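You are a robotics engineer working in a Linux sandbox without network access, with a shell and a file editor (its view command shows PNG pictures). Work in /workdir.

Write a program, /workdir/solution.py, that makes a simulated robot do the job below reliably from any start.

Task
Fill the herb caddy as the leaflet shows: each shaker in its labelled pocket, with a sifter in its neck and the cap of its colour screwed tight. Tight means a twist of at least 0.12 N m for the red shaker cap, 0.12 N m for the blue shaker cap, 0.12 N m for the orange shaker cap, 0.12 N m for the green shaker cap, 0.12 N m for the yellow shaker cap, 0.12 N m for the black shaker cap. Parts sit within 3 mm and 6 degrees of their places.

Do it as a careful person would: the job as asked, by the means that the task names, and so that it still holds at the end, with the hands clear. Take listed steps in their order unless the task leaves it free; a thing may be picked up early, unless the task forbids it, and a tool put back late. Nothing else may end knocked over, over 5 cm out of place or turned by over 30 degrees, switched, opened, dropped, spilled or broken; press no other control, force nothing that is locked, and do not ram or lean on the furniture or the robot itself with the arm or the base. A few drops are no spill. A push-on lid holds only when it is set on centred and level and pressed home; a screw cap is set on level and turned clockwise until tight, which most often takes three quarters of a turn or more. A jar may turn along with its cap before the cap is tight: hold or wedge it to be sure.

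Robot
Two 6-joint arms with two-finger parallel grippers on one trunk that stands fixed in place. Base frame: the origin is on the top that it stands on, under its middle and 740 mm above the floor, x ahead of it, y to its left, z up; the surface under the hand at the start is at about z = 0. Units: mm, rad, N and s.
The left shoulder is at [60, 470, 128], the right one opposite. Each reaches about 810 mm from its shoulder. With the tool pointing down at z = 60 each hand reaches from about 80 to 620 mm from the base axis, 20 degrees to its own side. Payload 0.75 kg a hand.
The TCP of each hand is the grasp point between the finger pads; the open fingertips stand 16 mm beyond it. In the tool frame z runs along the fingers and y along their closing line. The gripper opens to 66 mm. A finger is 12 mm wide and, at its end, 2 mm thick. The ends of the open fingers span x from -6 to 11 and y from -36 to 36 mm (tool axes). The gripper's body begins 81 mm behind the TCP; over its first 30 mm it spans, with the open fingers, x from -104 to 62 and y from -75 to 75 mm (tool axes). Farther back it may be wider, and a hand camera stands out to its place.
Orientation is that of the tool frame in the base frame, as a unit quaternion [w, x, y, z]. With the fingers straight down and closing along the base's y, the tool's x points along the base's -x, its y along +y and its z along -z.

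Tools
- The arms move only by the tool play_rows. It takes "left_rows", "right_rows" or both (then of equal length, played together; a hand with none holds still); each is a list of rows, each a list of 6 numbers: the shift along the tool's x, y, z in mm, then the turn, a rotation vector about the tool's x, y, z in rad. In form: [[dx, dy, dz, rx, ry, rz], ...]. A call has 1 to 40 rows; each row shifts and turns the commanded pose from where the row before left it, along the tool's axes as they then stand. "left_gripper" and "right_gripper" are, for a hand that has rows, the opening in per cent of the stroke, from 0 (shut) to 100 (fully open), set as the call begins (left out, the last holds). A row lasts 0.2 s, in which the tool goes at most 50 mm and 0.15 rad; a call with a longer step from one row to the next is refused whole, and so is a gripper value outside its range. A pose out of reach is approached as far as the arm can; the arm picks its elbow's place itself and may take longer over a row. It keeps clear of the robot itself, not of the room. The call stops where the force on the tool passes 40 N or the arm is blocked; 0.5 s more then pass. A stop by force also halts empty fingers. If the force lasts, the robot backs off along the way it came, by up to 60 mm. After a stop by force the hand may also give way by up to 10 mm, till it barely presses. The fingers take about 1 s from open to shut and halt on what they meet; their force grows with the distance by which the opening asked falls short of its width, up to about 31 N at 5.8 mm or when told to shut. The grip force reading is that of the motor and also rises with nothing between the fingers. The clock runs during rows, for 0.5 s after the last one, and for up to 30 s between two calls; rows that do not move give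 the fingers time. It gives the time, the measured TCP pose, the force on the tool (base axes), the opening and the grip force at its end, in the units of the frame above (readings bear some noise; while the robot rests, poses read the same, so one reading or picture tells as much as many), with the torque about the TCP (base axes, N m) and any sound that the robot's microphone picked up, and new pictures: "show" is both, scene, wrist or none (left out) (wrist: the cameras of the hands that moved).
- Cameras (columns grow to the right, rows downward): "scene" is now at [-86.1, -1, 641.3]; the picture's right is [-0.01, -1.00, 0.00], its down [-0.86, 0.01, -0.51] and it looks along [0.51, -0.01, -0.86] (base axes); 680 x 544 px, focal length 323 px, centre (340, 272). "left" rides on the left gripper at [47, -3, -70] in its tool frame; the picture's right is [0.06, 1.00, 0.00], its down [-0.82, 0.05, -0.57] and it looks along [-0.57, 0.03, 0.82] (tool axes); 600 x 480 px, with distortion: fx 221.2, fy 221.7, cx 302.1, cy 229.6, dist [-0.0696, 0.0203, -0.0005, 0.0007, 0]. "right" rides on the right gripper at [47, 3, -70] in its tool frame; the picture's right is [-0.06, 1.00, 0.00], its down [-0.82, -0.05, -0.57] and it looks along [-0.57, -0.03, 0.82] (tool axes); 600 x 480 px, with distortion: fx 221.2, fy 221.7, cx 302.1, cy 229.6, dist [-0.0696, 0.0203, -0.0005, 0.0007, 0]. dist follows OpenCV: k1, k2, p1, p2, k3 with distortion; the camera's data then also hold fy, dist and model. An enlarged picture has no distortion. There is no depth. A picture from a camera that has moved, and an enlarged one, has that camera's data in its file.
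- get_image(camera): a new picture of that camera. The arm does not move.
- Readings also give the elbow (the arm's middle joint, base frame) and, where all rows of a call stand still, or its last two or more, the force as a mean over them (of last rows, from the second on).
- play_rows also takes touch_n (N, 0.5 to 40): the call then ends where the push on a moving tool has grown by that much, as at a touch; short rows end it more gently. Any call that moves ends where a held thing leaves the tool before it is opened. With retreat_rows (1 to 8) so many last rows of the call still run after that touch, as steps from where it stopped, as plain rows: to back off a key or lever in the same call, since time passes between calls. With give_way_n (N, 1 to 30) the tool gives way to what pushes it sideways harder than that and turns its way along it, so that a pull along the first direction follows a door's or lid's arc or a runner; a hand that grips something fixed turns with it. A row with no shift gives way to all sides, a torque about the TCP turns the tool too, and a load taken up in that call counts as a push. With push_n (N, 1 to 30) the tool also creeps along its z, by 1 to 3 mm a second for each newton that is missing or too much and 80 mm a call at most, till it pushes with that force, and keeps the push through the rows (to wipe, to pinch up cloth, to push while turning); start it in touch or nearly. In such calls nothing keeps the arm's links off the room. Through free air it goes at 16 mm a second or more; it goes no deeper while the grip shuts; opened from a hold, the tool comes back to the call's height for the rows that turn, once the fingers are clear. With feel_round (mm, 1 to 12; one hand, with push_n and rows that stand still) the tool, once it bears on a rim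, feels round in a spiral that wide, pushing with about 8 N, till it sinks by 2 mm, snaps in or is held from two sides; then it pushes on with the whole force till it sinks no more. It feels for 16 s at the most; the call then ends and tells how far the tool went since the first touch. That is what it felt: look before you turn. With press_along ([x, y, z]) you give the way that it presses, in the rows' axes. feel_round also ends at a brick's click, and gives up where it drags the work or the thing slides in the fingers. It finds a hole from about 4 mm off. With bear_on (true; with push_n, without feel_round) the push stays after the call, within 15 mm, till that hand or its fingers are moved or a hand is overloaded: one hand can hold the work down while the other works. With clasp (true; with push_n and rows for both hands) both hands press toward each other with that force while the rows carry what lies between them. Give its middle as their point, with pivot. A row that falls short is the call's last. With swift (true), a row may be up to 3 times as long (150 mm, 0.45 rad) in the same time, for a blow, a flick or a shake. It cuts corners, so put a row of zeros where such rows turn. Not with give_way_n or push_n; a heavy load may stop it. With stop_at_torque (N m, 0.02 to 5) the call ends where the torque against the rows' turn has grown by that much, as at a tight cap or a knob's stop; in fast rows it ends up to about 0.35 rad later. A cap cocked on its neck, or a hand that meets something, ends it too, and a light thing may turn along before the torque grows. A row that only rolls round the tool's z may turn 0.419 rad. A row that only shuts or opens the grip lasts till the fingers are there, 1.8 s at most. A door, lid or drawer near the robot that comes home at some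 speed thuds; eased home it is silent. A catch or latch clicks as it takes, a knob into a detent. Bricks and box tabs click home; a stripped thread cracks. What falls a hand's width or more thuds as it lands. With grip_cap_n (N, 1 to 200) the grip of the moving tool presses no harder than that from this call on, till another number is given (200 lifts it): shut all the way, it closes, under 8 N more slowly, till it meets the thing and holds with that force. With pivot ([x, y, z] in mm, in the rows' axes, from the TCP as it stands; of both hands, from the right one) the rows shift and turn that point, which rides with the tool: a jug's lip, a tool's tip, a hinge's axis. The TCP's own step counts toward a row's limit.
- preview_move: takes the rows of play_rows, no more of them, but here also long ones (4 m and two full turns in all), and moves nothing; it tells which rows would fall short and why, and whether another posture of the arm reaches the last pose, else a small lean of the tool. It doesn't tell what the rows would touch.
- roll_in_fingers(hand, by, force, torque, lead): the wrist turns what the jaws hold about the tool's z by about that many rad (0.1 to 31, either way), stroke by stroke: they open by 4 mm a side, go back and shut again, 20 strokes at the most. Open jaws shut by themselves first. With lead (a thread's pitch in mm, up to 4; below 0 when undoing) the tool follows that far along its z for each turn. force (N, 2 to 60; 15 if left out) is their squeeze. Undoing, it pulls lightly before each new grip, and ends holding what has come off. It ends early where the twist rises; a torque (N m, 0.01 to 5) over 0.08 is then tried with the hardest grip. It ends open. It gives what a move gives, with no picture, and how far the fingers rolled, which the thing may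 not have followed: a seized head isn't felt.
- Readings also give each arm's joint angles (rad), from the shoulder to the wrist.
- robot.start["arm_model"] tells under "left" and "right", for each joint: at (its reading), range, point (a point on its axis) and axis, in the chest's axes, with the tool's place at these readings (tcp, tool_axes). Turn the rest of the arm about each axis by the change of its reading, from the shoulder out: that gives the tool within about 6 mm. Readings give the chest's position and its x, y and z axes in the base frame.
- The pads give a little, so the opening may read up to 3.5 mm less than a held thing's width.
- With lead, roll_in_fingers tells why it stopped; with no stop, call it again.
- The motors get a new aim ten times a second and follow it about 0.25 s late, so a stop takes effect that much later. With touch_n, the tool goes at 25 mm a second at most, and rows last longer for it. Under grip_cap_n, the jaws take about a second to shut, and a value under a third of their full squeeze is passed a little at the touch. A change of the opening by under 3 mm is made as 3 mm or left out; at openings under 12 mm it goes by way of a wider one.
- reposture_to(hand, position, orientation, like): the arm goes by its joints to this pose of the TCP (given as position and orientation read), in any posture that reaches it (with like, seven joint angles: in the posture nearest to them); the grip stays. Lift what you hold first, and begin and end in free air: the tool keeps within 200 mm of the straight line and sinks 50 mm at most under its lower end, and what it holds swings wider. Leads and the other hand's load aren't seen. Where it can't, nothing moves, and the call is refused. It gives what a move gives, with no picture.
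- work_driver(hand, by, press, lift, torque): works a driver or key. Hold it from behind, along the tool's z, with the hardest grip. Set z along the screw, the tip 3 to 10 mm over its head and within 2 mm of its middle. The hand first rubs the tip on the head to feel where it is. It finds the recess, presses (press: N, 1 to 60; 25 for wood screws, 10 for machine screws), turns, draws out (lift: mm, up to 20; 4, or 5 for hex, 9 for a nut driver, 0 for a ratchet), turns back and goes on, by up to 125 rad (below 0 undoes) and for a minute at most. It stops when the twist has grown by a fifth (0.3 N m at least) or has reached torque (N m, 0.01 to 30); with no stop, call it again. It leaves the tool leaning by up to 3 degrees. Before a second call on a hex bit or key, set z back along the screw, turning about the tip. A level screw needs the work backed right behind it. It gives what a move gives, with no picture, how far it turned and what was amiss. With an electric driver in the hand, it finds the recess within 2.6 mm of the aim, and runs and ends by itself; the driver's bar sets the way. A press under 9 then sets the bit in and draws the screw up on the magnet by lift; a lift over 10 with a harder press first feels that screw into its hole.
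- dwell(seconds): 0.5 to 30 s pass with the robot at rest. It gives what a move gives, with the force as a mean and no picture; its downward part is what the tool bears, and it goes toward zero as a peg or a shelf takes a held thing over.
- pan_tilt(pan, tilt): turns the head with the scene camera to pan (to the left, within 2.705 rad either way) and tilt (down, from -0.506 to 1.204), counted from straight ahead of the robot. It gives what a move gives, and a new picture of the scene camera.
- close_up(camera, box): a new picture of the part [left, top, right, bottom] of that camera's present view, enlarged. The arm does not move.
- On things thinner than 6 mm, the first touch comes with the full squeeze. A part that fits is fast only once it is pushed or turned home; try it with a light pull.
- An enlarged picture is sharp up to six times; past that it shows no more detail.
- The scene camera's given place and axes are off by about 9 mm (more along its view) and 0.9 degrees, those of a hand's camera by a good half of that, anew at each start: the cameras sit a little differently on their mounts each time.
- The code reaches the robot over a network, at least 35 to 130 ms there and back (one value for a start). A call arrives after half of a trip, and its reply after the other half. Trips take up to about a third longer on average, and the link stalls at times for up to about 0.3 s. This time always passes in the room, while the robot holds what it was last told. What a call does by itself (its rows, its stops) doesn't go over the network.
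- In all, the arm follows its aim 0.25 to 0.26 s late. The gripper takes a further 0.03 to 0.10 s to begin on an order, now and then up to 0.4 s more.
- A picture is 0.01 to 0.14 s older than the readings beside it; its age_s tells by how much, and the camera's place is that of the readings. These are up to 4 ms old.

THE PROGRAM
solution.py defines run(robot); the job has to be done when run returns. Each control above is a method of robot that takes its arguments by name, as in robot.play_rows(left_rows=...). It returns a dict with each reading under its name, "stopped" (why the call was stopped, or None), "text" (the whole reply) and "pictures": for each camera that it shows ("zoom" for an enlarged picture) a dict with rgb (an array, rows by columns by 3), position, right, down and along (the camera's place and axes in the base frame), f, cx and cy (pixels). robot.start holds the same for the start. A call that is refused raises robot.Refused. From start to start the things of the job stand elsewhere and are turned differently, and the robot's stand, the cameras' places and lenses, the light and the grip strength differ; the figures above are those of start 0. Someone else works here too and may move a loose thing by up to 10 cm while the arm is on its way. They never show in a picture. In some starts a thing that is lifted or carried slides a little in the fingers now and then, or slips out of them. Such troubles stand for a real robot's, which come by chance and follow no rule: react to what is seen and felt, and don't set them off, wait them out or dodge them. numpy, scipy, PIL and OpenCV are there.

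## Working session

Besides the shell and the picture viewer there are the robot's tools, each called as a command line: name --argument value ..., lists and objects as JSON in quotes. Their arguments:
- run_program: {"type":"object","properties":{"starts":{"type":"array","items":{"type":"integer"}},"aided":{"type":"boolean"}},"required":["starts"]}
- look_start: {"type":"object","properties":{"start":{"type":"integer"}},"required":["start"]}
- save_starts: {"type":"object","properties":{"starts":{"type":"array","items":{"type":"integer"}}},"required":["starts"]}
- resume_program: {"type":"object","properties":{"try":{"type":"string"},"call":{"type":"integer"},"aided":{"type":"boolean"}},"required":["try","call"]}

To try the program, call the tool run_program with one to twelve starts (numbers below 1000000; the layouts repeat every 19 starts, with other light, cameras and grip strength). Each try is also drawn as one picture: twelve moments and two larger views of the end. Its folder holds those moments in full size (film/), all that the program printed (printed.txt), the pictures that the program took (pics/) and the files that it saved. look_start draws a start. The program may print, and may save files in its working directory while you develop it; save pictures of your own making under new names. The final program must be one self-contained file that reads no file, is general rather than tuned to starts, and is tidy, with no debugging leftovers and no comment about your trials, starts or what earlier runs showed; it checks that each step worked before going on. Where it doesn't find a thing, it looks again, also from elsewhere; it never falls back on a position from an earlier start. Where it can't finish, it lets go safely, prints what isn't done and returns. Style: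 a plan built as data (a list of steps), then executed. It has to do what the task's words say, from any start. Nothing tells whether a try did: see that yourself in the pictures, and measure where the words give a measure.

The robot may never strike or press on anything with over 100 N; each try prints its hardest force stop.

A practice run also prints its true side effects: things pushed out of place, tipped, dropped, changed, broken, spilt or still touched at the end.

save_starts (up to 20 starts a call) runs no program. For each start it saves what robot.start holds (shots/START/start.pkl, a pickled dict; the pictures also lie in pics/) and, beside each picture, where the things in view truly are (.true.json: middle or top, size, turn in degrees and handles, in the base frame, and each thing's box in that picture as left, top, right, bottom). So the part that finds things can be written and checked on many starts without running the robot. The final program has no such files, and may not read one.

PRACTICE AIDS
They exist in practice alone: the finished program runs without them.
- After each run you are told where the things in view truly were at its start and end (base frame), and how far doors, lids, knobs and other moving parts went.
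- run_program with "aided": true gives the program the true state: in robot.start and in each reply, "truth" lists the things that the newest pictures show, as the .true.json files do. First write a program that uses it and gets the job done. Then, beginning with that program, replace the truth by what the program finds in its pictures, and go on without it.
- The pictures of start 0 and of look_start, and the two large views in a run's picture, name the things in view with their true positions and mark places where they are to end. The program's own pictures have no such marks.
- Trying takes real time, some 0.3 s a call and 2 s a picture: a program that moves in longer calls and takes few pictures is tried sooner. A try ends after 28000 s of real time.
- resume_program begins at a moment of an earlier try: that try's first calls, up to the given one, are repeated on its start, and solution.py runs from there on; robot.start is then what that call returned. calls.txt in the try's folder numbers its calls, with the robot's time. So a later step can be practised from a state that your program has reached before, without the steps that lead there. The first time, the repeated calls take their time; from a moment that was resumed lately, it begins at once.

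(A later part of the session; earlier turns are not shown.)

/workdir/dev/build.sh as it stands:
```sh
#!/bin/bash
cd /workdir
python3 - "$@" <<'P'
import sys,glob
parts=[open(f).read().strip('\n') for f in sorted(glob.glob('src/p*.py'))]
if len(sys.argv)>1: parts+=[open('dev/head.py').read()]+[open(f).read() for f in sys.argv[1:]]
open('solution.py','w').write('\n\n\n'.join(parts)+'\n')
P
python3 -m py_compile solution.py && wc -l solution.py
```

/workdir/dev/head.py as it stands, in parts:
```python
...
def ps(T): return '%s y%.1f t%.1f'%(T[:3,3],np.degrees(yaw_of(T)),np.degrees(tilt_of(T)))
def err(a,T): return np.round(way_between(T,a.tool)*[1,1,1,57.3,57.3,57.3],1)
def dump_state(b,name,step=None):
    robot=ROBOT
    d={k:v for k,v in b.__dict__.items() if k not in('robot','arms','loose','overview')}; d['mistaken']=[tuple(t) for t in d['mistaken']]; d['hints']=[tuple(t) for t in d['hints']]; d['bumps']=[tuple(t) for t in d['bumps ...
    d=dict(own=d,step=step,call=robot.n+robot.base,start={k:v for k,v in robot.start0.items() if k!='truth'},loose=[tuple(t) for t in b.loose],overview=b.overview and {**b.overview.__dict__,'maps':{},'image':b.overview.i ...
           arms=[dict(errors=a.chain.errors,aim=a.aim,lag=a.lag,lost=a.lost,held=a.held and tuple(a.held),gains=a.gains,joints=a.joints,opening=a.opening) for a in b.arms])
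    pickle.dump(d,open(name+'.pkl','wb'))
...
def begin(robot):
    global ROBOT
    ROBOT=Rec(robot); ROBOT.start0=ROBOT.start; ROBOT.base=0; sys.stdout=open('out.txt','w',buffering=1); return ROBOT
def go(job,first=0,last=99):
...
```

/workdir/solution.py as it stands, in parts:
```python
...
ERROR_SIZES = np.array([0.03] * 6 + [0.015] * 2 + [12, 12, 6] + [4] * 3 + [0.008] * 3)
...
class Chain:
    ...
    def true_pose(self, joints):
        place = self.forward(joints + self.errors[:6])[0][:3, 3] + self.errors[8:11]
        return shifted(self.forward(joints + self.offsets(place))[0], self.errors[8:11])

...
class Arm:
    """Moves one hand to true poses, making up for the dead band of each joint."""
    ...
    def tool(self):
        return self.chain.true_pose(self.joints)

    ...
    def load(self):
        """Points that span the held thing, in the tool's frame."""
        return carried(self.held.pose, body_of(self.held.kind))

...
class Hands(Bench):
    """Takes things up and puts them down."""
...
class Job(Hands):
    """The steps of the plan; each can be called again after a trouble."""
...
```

```bash
cd /workdir && cat dev/head.py; ls dev; cat dev/sum.sh
```

```text
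# ---- dev only
import sys, pickle, time as _time
np.set_printoptions(precision=1, suppress=True, linewidth=200)
class Rec:
    def __init__(s, robot):
        s._r=robot; s.start=robot.start; s.Refused=robot.Refused; s.n=0; s.truth=robot.start.get('truth'); s.t=0; s.log=open('moves.txt','w',buffering=1); s.jl=open('joints.pkl','wb')
    def __getattr__(s,name):
        f=getattr(s._r,name)
        def g(**k):
            if s.n>1800: raise SystemExit('call cap')
            r=f(**k); s.n+=1
            if name in('get_image','close_up') and k['camera']!='scene' and s.n<40:
                print('keys',[a for a in r if 'joint' in a],file=s.log)
            if r.get('truth'):
                s.truth=r['truth']
            s.t=r.get('time',s.t)
            side=k.get('hand') or ('left' if 'left_rows' in k else 'right' if 'right_rows' in k else None)
            if side and name!='preview_move':
                rows=k.get(side+'_rows',[]); o={a:b for a,b in k.items() if not a.endswith('_rows') and a not in('hand','position','orientation','like')}
                snd=[(a,b) for a,b in r.items() if 'sound' in a or 'heard' in a]
                print(s.n,s.t,name[:4],side,len(rows),o,r[side+'_position'],'q7',r[side+'_joint angles'][6],'F',r[side+'_wrist_force'],'Mz',r[side+'_moment'][2],'op',r[side+'_opening'],r[side+'_grasp_force'],r['stopped'] or '',snd or '',file=s.log)
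                if 'feel_round' in k: print('    FEEL',s.n,[l for l in r['text'].split('\n') if 'touch' in l or 'felt' in l][:1])
                if r['stopped'] and 'stop_at_torque' not in k or snd: print('    !!',s.n,r['stopped'],snd)
            return r
        return g
def tr(robot,name): return [t for t in (robot.truth or []) if name in t['name']]
def deg(a): return np.round(np.degrees(a),2)
def ps(T): return '%s y%.1f t%.1f'%(T[:3,3],np.degrees(yaw_of(T)),np.degrees(tilt_of(T)))
def err(a,T): return np.round(way_between(T,a.tool)*[1,1,1,57.3,57.3,57.3],1)
def dump_state(b,name,step=None):
    robot=ROBOT
    d={k:v for k,v in b.__dict__.items() if k not in('robot','arms','loose','overview')}; d['mistaken']=[tuple(t) for t in d['mistaken']]; d['hints']=[tuple(t) for t in d['hints']]; d['bumps']=[tuple(t) for t in d['bumps']]
    d=dict(own=d,step=step,call=robot.n+robot.base,start={k:v for k,v in robot.start0.items() if k!='truth'},loose=[tuple(t) for t in b.loose],overview=b.overview and {**b.overview.__dict__,'maps':{},'image':b.overview.image.astype('f2')},
           arms=[dict(errors=a.chain.errors,aim=a.aim,lag=a.lag,lost=a.lost,held=a.held and tuple(a.held),gains=a.gains,joints=a.joints,opening=a.opening) for a in b.arms])
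    pickle.dump(d,open(name+'.pkl','wb'))
def load_state(robot,path):
    d=pickle.load(open(path,'rb')); robot.start=robot.start0=d['start']; b=Job(robot); robot.base=d.get('call',0)
    b.__dict__.update(d.get('own') or {k:d[k] for k in('levelling','caddy','seated')}); b.loose=[Thing(*t) for t in d['loose']]; b.mistaken=[Thing(*t) for t in b.mistaken]; b.hints=[Thing(*t) for t in b.hints]; b.bumps=[Post(*t) for t in b.bumps]
    b.overview=View.__new__(View); b.overview.__dict__.update(d['overview']); b.overview.image=b.overview.image.astype('f4')
    for a,x in zip(b.arms,d['arms']):
        a.chain.errors=x.pop('errors'); h=x.pop('held'); a.__dict__.update(x); a.held=h and Thing(*h)
    return b,d.get('step')
def _save_fit(view,kind,colour,guess,within,doubt,f):
    pickle.dump(dict(kind=kind,colour=colour,guess=guess,within=within,doubt=doubt,fit=f and tuple(f),view={**view.__dict__,'maps':{},'image':view.image.clip(0,255).astype('u1'),'clear':view.clear.astype('u1')}),open('fit_%04d_%s.pkl'%(ROBOT.n,kind),'wb'))
def _wrap():
    global find_near,find_tipped,find_held,find_fallen
    inner4=find_fallen
    def find_fallen(view,kind,colour,low,high,doubt,foot=2.0,guess=None):
        F=inner4(view,kind,colour,low,high,doubt,foot,guess)
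        if high[0]-low[0]<70 and (kind!='cap' or F and slant_of(F[0].pose)>1 and F[0].seen>.7): print('        fallen',[(str(middle_of(kind,f.pose)),'%.0f s%.2f n%d'%(np.degrees(slant_of(f.pose)),f.seen,f.count)) for f in F[:2]])
        return F
    inner3=find_held
    def find_held(view,kind,colour,guess,tool,trust):
        f=inner3(view,kind,colour,guess,tool,trust)
        print('      see',kind,colour,'w8','NONE' if f is None else '%s s%.2f n%d'%(way_between(guess,f.pose)*[1,1,1,57.3,57.3,57.3],f.seen,f.count),'#%d'%ROBOT.n)
        if f is None or f.seen<.62 or np.linalg.norm(way_between(guess,f.pose)[:3])>3: _save_fit(view,kind,colour,guess,8,None,f)
        return f
    inner=find_near; inner2=find_tipped; last=[None]
    def find_tipped(view,kind,colour,guess,within,doubt):
        f=inner2(view,kind,colour,guess,within,doubt)
        if f is not last[0]: print('        tipped','%s s%.2f n%d'%(way_between(guess,f.pose)*[1,1,1,57.3,57.3,57.3],f.seen,f.count))
        return f
    def find_near(view,kind,colour,guess,within,doubt):
        f=last[0]=inner(view,kind,colour,guess,within,doubt)
        if kind!='caddy' or f is None:
            print('      see',kind,colour,'w%d'%within,'NONE' if f is None else '%s s%.2f n%d'%(way_between(guess,f.pose)*[1,1,1,57.3,57.3,57.3],f.seen,f.count),'#%d'%ROBOT.n)
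            if f is None or f.seen<.62 or np.linalg.norm(way_between(guess,f.pose)[:3])>(3 if within<10 else 12): _save_fit(view,kind,colour,guess,within,doubt,f)
        return f
    def trace_(cls,name,after=None,when=None):
        fn=getattr(cls,name)
        def w(self,*a,**k):
            if when and not when(self): return fn(self,*a,**k)
            n=ROBOT.n; old=copy.copy(self.__dict__); r=fn(self,*a,**k)
            print('   ',name,after(self,old,r,*a) if after else '','#%d-%d'%(n,ROBOT.n)); return r
        setattr(cls,name,w)
    trace_(Bench,'check_caddy',lambda s,o,r,a:way_between(o['caddy'],s.caddy)[[0,1,2,5]]*[1,1,1,57.3])
    trace_(Bench,'seek_caddy',lambda s,o,r,a:ps(s.caddy))
    trace_(Bench,'check_held',lambda s,o,r,a,*k:ps(a.held.pose)+' p%.0f'%np.degrees(pitch_of(a.held.pose)))
    trace_(Hands,'search',lambda s,o,r:s.missing(),lambda s:s.missing())
    trace_(Bench,'gather',lambda s,o,r,*a:(s.missing(),[(t.kind,t.colour,str(place_of(t)),round(np.degrees(slant_of(t.pose)))) for t in s.hints if s.is_new(t,s.mistaken)]))
    trace_(Bench,'survey',lambda s,o,r:(s.missing(),[(t.kind,t.colour,str(place_of(t)),round(np.degrees(slant_of(t.pose)))) for t in s.loose if slant_of(t.pose)>.04]))
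    trace_(Bench,'examine',lambda s,o,r,a,t:r[0] and (str(place_of(r[0])),'slant %.0f'%np.degrees(slant_of(r[0].pose))))
    trace_(Hands,'turning_place',lambda s,o,r,a:r)
    trace_(Hands,'touch_down',lambda s,o,r,a,t:(str(place_of(r)),'slant %.0f'%np.degrees(slant_of(r.pose)),'pitch %.0f'%np.degrees(pitch_of(a.held.pose)),str(err(a,t))))
    trace_(Hands,'pick',lambda s,o,r,a,t:(a.side,t.kind,t.colour,ps(t.pose),a.opening))
    trace_(Hands,'set_down',lambda s,o,r,*a:ps(r.pose))
    trace_(Job,'best_slide',lambda s,o,r,p:(r,s.reach_to(np.array([s.pocket(c)[:3,3] for c in POCKETS])).max(),s.reach_to(np.array([s.pocket(c)[:3,3]+r for c in POCKETS])).max()))
    trace_(Job,'lower',lambda s,o,r,a,p,y:(r,str(way_between(p,a.tool@a.held.pose)[:5]*[1,1,1,57,57]),'r%.0f'%a.chain.radius(p[:3,3])))
    trace_(Arm,'dip',lambda s,o,r,d:('%.1f'%d,str((s.tool-s.chain.true_pose(o['joints']))[:3,3]),s.reply[s.side+'_wrist_force']))
    trace_(Job,'twist',lambda s,o,r,a,c:('TIGHT' if c in s.tight else 'loose','%.2f'%a.wrist))
    trace_(Job,'confirm',lambda s,o,r,a,k,c:ps(inverse(s.pocket(c))@r))
_wrap()
def _wrap2():
    inner=Arm.rows
    def rows(self,rows,opening=None,**o):
        before=self.joints.copy(); r=inner(self,rows,opening,**o); s=self.side
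        pickle.dump(dict(n=ROBOT.n,side=s,aim=self.aim.copy(),before=before,joints=self.joints.copy(),lag=self.lag.copy(),lost=self.lost,held=self.held and self.held.kind,rows=len(rows),o=o,stopped=r['stopped'],
            F=r[s+'_wrist_force'],M=r[s+'_moment'],J=self.chain.forward(self.joints)[1],T=self.chain.forward(self.joints)[0],raw=np.array(r[s+'_joint angles'])[JOINTS],read=read_pose(r,s),Traw=self.chain.forward(np.array(r[s+'_joint angles'])[JOINTS])[0],elbow=r[s+'_elbow']),ROBOT.jl); ROBOT.jl.flush()
        return r
    Arm.rows=rows
_wrap2()
def begin(robot):
    global ROBOT
    ROBOT=Rec(robot); ROBOT.start0=ROBOT.start; ROBOT.base=0; sys.stdout=open('out.txt','w',buffering=1); return ROBOT
def go(job,first=0,last=99):
    t0=_time.time()
    for i,step in list(enumerate(PLAN))[first:last]:
        print('STEP',i,step.words,'call',ROBOT.n+ROBOT.base,'t',ROBOT.t,'real %.0f'%(_time.time()-t0))
        if i: dump_state(job,'state_%02d'%i,i)
        if not carry_out(job,step):
            print('FAILED',step.words); carry_out(job,PLAN[-1]); return
        if i==0: print('  caddy',ps(job.caddy),'loose',len(job.loose))
    dump_state(job,'state_end',i+1); print('DONE call',ROBOT.n+ROBOT.base,'t',ROBOT.t,'real %.0f'%(_time.time()-t0))
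a1.py
a2.py
a3.py
a4.py
a5.py
a6.py
a7.py
a8.py
build.sh
cal.pkl
chk.py
cmpb.py
d1.py
d2.py
d3.py
d4.py
d5.py
d6.py
d7.py
e1.py
e10.py
e11.py
e12.py
e13.py
e14.py
e15.py
e16.py
e17.py
e18.py
e19.py
e2.py
e20.py
e21.py
e3.py
e4.py
e5.py
e6.py
e7.py
e8.py
e9.py
f1.py
f2.py
fb.py
fb2.py
fc.py
full.py
fv.py
fx.py
g1.py
g2.py
g3.py
g4.py
g5.py
g6.py
h1.py
h2.py
h3.py
h4.py
h5.py
h6.py
h7.py
h8.py
h9.py
hd.py
head.py
ht.py
ht2.py
hv.py
j1.py
j2.py
j3.py
j4.py
j5.py
j6.py
jl.py
k1.py
m1.py
m2.py
m3.py
m4.py
m5.py
mont.py
ol.py
pr.py
pv.py
rep.py
s1.py
s2.py
sub.py
sum.sh
t1.py
t10.py
t11.py
t12.py
t13.py
t14.py
t15.py
t16.py
t2.py
t3.py
t4.py
t5.py
t6.py
t7.py
t8.py
t9.py
tw.py
tw2.py
ud.py
v0.py
va.py
vr.py
vr2.py
x0.py
x1.py
#!/bin/bash
# short account of each try of a run
for d in /workdir/runs/$1_*; do echo "== ${d##*/}"; grep -v '^    \|^STEP\|^  caddy' $d/out.txt | cut -c1-170 | uniq -c | sed 's/^ *1 //' ; grep '!!' $d/out.txt | cut -c1-${2:-130} | head -12; done
```

```bash
cd /workdir && cp -r src /tmp/src_ctx_i && cp solution.py /tmp/solution_055.py && cat > dev/y1.py <<'E'
def run(robot):
    robot=begin(robot); job=Job(robot)
    inner=Hands.bring; mv=Arm.move; cmd=Arm.command
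    def bring(self,arm,target):
        print('  BRING from',ps(arm.tool),'to',ps(target),'depth %.1f'%arm.load[:,2].max(),'lag',arm.lag*1000,'errors',arm.chain.errors/ERROR_SIZES)
        dump_state(self,'state_bring%d'%ROBOT.n)
        def command(s,aims,opening=None):
            print('   aim0',s.chain.true_pose(s.aim)[:3,3],'tool',s.tool[:3,3])
            for a in aims: print('     aim',s.chain.true_pose(a)[:3,3],np.round(a,3).tolist())
            return cmd(s,aims,opening)
        def move(s,*T,**k):
            for t in T: print('     key',ps(t))
            return mv(s,*T,**k)
        Arm.move=move; Arm.command=command
        try: inner(self,arm,target)
        finally: Arm.move=mv; Arm.command=cmd
        print('  arrived',ps(arm.tool),err(arm,target),'lag',arm.lag*1000)
        ROBOT.get_image(camera='scene')
        print([(t['name'],t.get('middle')) for t in ROBOT.truth])
        raise SystemExit
    Hands.bring=bring
    go(job,0,5)
E
dev/build.sh dev/y1.py
```

```text
2320 solution.py
```

run_program --starts '[310]' --aided true

```text
start 310: the program ran to its end; ended at 171 s after 87 calls; force stops 0; side effects: hs seasoning is still touched; picture: runs/056_start310/film.png
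truly, at the start (base frame, mm): bamboo herb caddy middle [352.0, -29.0, 17.0], turned 178.0 degrees; garlic shaker middle [431.0, 326.0, 41.0], turned -92.0 degrees; white sifter middle [285.0, 317.0, 11.0], turned -87.0 degrees; oregano shaker middle [435.0, 254.0, 41.0], turned -83.0 degrees; white sifter middle [289.0, 245.0, 11.0], turned -87.0 degrees; salt shaker middle [439.0, 182.0, 41.0], turned -79.0 degrees; white sifter middle [294.0, 173.0, 11.0], turned -87.0 degrees; chilli shaker middle [449.0, -226.0, 41.0], turned -93.0 degrees; white sifter middle [303.0, -231.0, 11.0], turned -88.0 degrees; pepper shaker middle [452.0, -298.0, 41.0], turned -84.0 degrees; white sifter middle [306.0, -303.0, 11.0], turned -88.0 degrees; seasoning shaker middle [454.0, -370.0, 41.0], turned -80.0 degrees; white sifter middle [288.0, -362.0, 11.0], turned 40.0 degrees; red shaker cap middle [358.0, 321.0, 15.0], turned -87.0 degrees; blue shaker cap middle [362.0, 250.0, 15.0], turned -87.0 degrees; orange shaker cap middle [366.0, 178.0, 15.0], turned -87.0 degrees
truly, at the end (base frame, mm): bamboo herb caddy middle [332.0, -63.0, 17.0], turned 179.0 degrees; garlic shaker middle [431.0, 326.0, 41.0], turned -92.0 degrees; white sifter middle [285.0, 317.0, 11.0], turned -87.0 degrees; oregano shaker middle [435.0, 254.0, 41.0], turned -83.0 degrees; white sifter middle [289.0, 245.0, 11.0], turned -87.0 degrees; salt shaker middle [439.0, 182.0, 41.0], turned -79.0 degrees; white sifter middle [294.0, 173.0, 11.0], turned -87.0 degrees; chilli shaker middle [449.0, -226.0, 41.0], turned -93.0 degrees; white sifter middle [303.0, -231.0, 11.0], turned -88.0 degrees; pepper shaker middle [452.0, -298.0, 41.0], turned -84.0 degrees; white sifter middle [306.0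, -303.0, 11.0], turned -88.0 degrees; seasoning shaker middle [253.0, -113.0, 82.0], turned -1.0 degrees; white sifter middle [288.0, -362.0, 11.0], turned 40.0 degrees; red shaker cap middle [358.0, 321.0, 15.0], turned -87.0 degrees; blue shaker cap middle [362.0, 250.0, 15.0], turned -87.0 degrees; orange shaker cap middle [366.0, 178.0, 15.0], turned -87.0 degrees
```

```bash
cd /workdir && cat runs/056_start310/out.txt | cut -c1-260; tail -22 runs/056_start310/moves.txt; cat runs/056_start310/calls.txt | tail -12
```

```text
STEP 0 find the caddy and its parts call 0 t 0 real 0
    gather ([('cap', 'black')], [('cap', 'black', '[350.1  33.9  34.1]', 97), ('cap', 'black', '[ 375.8 -379.9   22.2]', 1)]) #8-8
  caddy [349.1 -41.9   0. ] y177.9 t0.0 loose 17
STEP 1 calibrate the right arm call 8 t 7.4 real 32
STEP 2 calibrate the left arm call 32 t 70.2 real 71
STEP 3 look for any part that the head did not find call 58 t 114.5 real 101
      see cap black w20 NONE #61
        fallen [('[347.4  37.2  43.6]', '70 s0.74 n84'), ('[347.5  37.3  44. ]', '70 s0.70 n81')]
    examine ('[347.4  37.2  43.6]', 'slant 70') #60-61
STEP 4 stand the orange shaker in its pocket call 61 t 122.8 real 109
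    best_slide (array([-21., -36.,   0.]), np.float64(595.525523082772), np.float64(554.178258747347)) #61-61
    check_caddy [-0.2 -0.3  0.1  0.1] #65-66
    check_caddy [-0.   0.1 -0.  -0.1] #67-68
    check_caddy [ 1.8 -1.   0.1  1. ] #74-75
      see shaker orange w20 [ 0.9  0.2  2.3 -0.  -0.   0.4] s0.76 n84 #78
    examine ('[ 454.6 -380.6   43. ]', 'slant 0') #77-78
      see shaker orange w8 [ 0.1 -0.2  0.6 -0.  -0.1  0. ] s0.83 n90 #80
    pick ('right', 'shaker', 'orange', '[ 453.6 -380.8    3.8] y10.3 t0.2', 41.4) #75-84
  BRING from [ 453.2 -377.    78.7] y100.7 t1.3 to [ 249.6 -123.4  109.5] y178.9 t0.1 depth 57.4 lag [-0.5  2.3 -8.7  0.5 -1.2  1.3] errors [-0.2  0.  -0.   1.3  0.9 -0.1 -0.1  0.   0.5 -1.2  0.1 -0.5  2.1  0.4 -1.1  0.7  0.5]
     key [ 453.2 -377.   145.6] y100.7 t1.3
     key [ 441.3 -377.   145.6] y102.1 t1.3
     key [ 417.4 -377.   117.6] y104.9 t1.2
     key [ 393.5 -377.    89.6] y107.8 t1.1
     key [ 373.2 -370.1   94.8] y111.9 t1.0
     key [ 359.2 -350.7   94.8] y117.9 t0.9
     key [ 345.3 -331.3   94.8] y124.0 t0.8
     key [ 331.3 -311.9   94.8] y130.3 t0.8
     key [ 317.4 -292.6   94.8] y136.6 t0.7
     key [ 303.4 -273.2   85.6] y142.9 t0.6
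     key [ 289.5 -253.8   85.6] y149.2 t0.5
     key [ 275.5 -234.4   85.4] y155.4 t0.4
     key [ 261.6 -215.    89.4] y161.5 t0.3
     key [ 249.6 -195.   103.4] y167.2 t0.3
     key [ 249.6 -171.2  103.4] y171.3 t0.2
     key [ 249.6 -147.3  103.4] y175.2 t0.1
     key [ 249.6 -123.4  109.5] y178.9 t0.1
     key [ 249.6 -123.4  109.5] y178.9 t0.1
   aim0 [ 456.9 -376.1   87.7] tool [ 453.3 -377.    78.8]
     aim [ 457.9 -375.9  114.3] [0.277, 0.203, 1.696, -0.042, 1.198, -1.479]
     aim [ 456.7 -376.2  141.9] [0.277, 0.174, 1.641, -0.042, 1.282, -1.479]
     aim [ 455.9 -376.4  161.6] [0.277, 0.157, 1.597, -0.042, 1.343, -1.479]
     aim [ 441.9 -376.   157.5] [0.288, 0.12, 1.66, -0.042, 1.323, -1.498]
     aim [ 430.4 -375.8  143. ] [0.297, 0.096, 1.741, -0.042, 1.265, -1.513]
     aim [ 418.9 -375.7  128.5] [0.306, 0.075, 1.819, -0.042, 1.208, -1.529]
     aim [ 407.3 -375.5  114. ] [0.316, 0.058, 1.893, -0.042, 1.151, -1.544]
     aim [ 395.8 -375.5   99.5] [0.326, 0.043, 1.964, -0.042, 1.095, -1.559]
     aim [ 374.1 -368.9  103.9] [0.366, -0.015, 2.02, -0.042, 1.102, -1.591]
     aim [ 368.4 -358.6  103.8] [0.402, -0.024, 2.03, -0.042, 1.094, -1.607]
     aim [ 361.2 -349.   103.7] [0.438, -0.032, 2.041, -0.042, 1.091, -1.624]
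     aim [ 354.3 -339.1  103.7] [0.474, -0.039, 2.048, -0.042, 1.089, -1.64]
     aim [ 347.1 -329.5  103.6] [0.511, -0.045, 2.056, -0.042, 1.087, -1.657]
     aim [ 340.2 -319.6  103.6] [0.549, -0.048, 2.06, -0.042, 1.085, -1.674]
     aim [ 333.  -310.   103.5] [0.586, -0.052, 2.064, -0.042, 1.084, -1.691]
     aim [ 326.1 -300.1  103.3] [0.624, -0.052, 2.065, -0.042, 1.083, -1.708]
     aim [ 318.9 -290.5  103.5] [0.662, -0.053, 2.066, -0.042, 1.082, -1.726]
     aim [ 311.5 -281.1   91. ] [0.699, -0.019, 2.072, -0.042, 1.066, -1.743]
     aim [ 304.3 -271.5   86.4] [0.737, -0.01, 2.078, -0.042, 1.05, -1.761]
     aim [ 300.4 -258.7   89.6] [0.774, -0.005, 2.061, -0.042, 1.05, -1.779]
     aim [ 293.1 -249.    89.7] [0.811, -0.001, 2.055, -0.042, 1.05, -1.796]
     aim [ 285.3 -240.    89.6] [0.847, 0.006, 2.046, -0.042, 1.057, -1.815]
     aim [ 278.  -230.3   89.6] [0.883, 0.014, 2.038, -0.042, 1.057, -1.833]
     aim [ 271.  -220.5   91.7] [0.917, 0.02, 2.022, -0.042, 1.066, -1.851]
     aim [ 263.7 -210.9   93.7] [0.952, 0.026, 2.006, -0.042, 1.074, -1.869]
     aim [ 257.7 -200.8  100.9] [0.983, 0.03, 1.976, -0.042, 1.1, -1.888]
     aim [ 251.3 -190.9  108. ] [1.014, 0.034, 1.944, -0.042, 1.127, -1.906]
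     aim [ 251.1 -167.   108.5] [1.05, 0.094, 1.866, -0.042, 1.143, -1.943]
     aim [ 250.9 -143.1  108.9] [1.081, 0.155, 1.782, -0.042, 1.163, -1.98]
     aim [ 250.7 -119.4  115.6] [1.109, 0.211, 1.68, -0.042, 1.206, -2.017]
     aim [ 250.7 -119.4  115.6] [1.109, 0.211, 1.68, -0.042, 1.206, -2.017]
  arrived [ 249.5 -125.   104.9] y178.9 t0.1 [-0.1 -1.6 -4.6 -0.   0.   0. ] lag [ -0.1   2.  -12.4   0.4   2.7   1.8]
[('bamboo herb caddy', None), ('garlic shaker', None), ('white sifter', None), ('oregano shaker', None), ('white sifter', None), ('salt shaker', None), ('white sifter', None), ('chilli shaker', None), ('white sifter', None), ('pepper shaker', None), ('white si
59 115.8 repo left 0 {} [331.8, -22.3, 185.2] q7 2.587 F [4.1, -8.9, 4.2] Mz -0.01 op 65.9 0.1  
60 122.8 play left 32 {'left_gripper': 84.84848484848484} [351.9, 33.3, 132.8] q7 -0.62 F [-0.3, 0.1, 2.3] Mz 0.03 op 56.1 0.1  
62 127.0 repo left 0 {} [352.0, 33.8, 131.9] q7 -0.62 F [2.5, -3.8, 1.7] Mz 0.01 op 56.1 0.0  
63 131.1 play left 17 {} [309.4, 414.8, 222.2] q7 -0.063 F [5.3, -1.9, 1.4] Mz -0.01 op 56.1 0.0  
64 131.9 repo right 0 {} [298.6, -390.7, 220.2] q7 0.068 F [-1.9, -2.3, -1.9] Mz 0.04 op 65.9 0.1  
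65 135.9 play right 17 {'right_gripper': 84.84848484848484} [352.6, -34.0, 149.3] q7 1.028 F [-6.4, -11.1, -3.8] Mz 0.02 op 56.1 0.1  
67 137.6 play right 4 {'right_gripper': 84.84848484848484} [353.3, -32.4, 66.0] q7 1.03 F [0.5, 1.4, 2.8] Mz 0.0 op 56.1 0.1  
69 139.4 play right 5 {} [352.6, -33.6, 36.5] q7 1.03 F [0.8, 1.8, 3.1] Mz -0.02 op 56.1 0.0  
70 140.6 play right 1 {'right_gripper': 0.0} [351.9, -33.4, 35.3] q7 1.028 F [0.1, 0.1, 4.5] Mz -0.05 op 38.2 33.2  
71 143.7 play right 12 {} [330.8, -67.3, 34.9] q7 1.016 F [6.6, 13.0, -4.2] Mz 0.04 op 38.2 32.3  
72 144.7 play right 2 {} [330.8, -67.4, 34.9] q7 1.014 F [0.3, 1.6, -3.6] Mz 0.01 op 38.2 32.5  
73 145.7 play right 1 {'right_gripper': 77.57575757575758} [330.2, -66.9, 34.9] q7 1.012 F [0.1, 0.7, -0.9] Mz -0.01 op 51.2 0.1  
74 147.7 play right 7 {} [330.8, -66.7, 129.4] q7 1.014 F [0.2, 0.8, -3.4] Mz -0.06 op 51.2 0.1  
76 148.8 repo right 0 {} [331.4, -65.9, 129.7] q7 1.014 F [3.7, 4.7, 0.9] Mz -0.01 op 51.2 0.1  
77 155.8 play right 32 {'right_gripper': 90.9090909090909} [453.9, -368.1, 131.5] q7 -1.482 F [7.4, 1.3, -0.5] Mz -0.01 op 60.3 0.1  
79 157.1 play right 2 {'right_gripper': 90.9090909090909} [452.5, -365.7, 102.6] q7 -1.484 F [-0.8, 0.8, 1.8] Mz -0.02 op 60.3 0.1  
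81 159.2 play right 6 {} [455.1, -365.2, 62.4] q7 -1.484 F [1.3, 0.4, 3.7] Mz -0.07 op 60.3 0.1  
82 160.3 play right 2 {} [453.8, -366.2, 63.2] q7 -1.484 F [-0.7, -1.3, -4.7] Mz 0.07 op 60.3 0.1  
83 162.0 play right 1 {'right_gripper': 0.0} [453.8, -365.8, 64.3] q7 -1.48 F [1.4, 0.0, -0.1] Mz 0.04 op 41.4 32.6  
84 163.2 play right 3 {} [453.5, -365.6, 78.0] q7 -1.48 F [0.2, -0.1, -6.7] Mz 0.06 op 41.4 33.1  
85 164.1 repo right 0 {} [453.7, -365.6, 78.1] q7 -1.48 F [1.3, 0.7, -1.6] Mz -0.05 op 41.4 32.6  
86 171.2 play right 32 {} [250.5, -107.8, 104.3] q7 -2.018 F [-2.2, -6.4, -2.2] Mz -0.02 op 41.4 32.4  
76 148.8 s reposture_to
77 155.8 s play_rows
78 155.9 s close_up
79 157.1 s play_rows
80 157.2 s close_up
81 159.2 s play_rows
82 160.3 s play_rows
83 162.0 s play_rows
84 163.2 s play_rows
85 164.1 s reposture_to
86 171.2 s play_rows
87 171.3 s get_image
```

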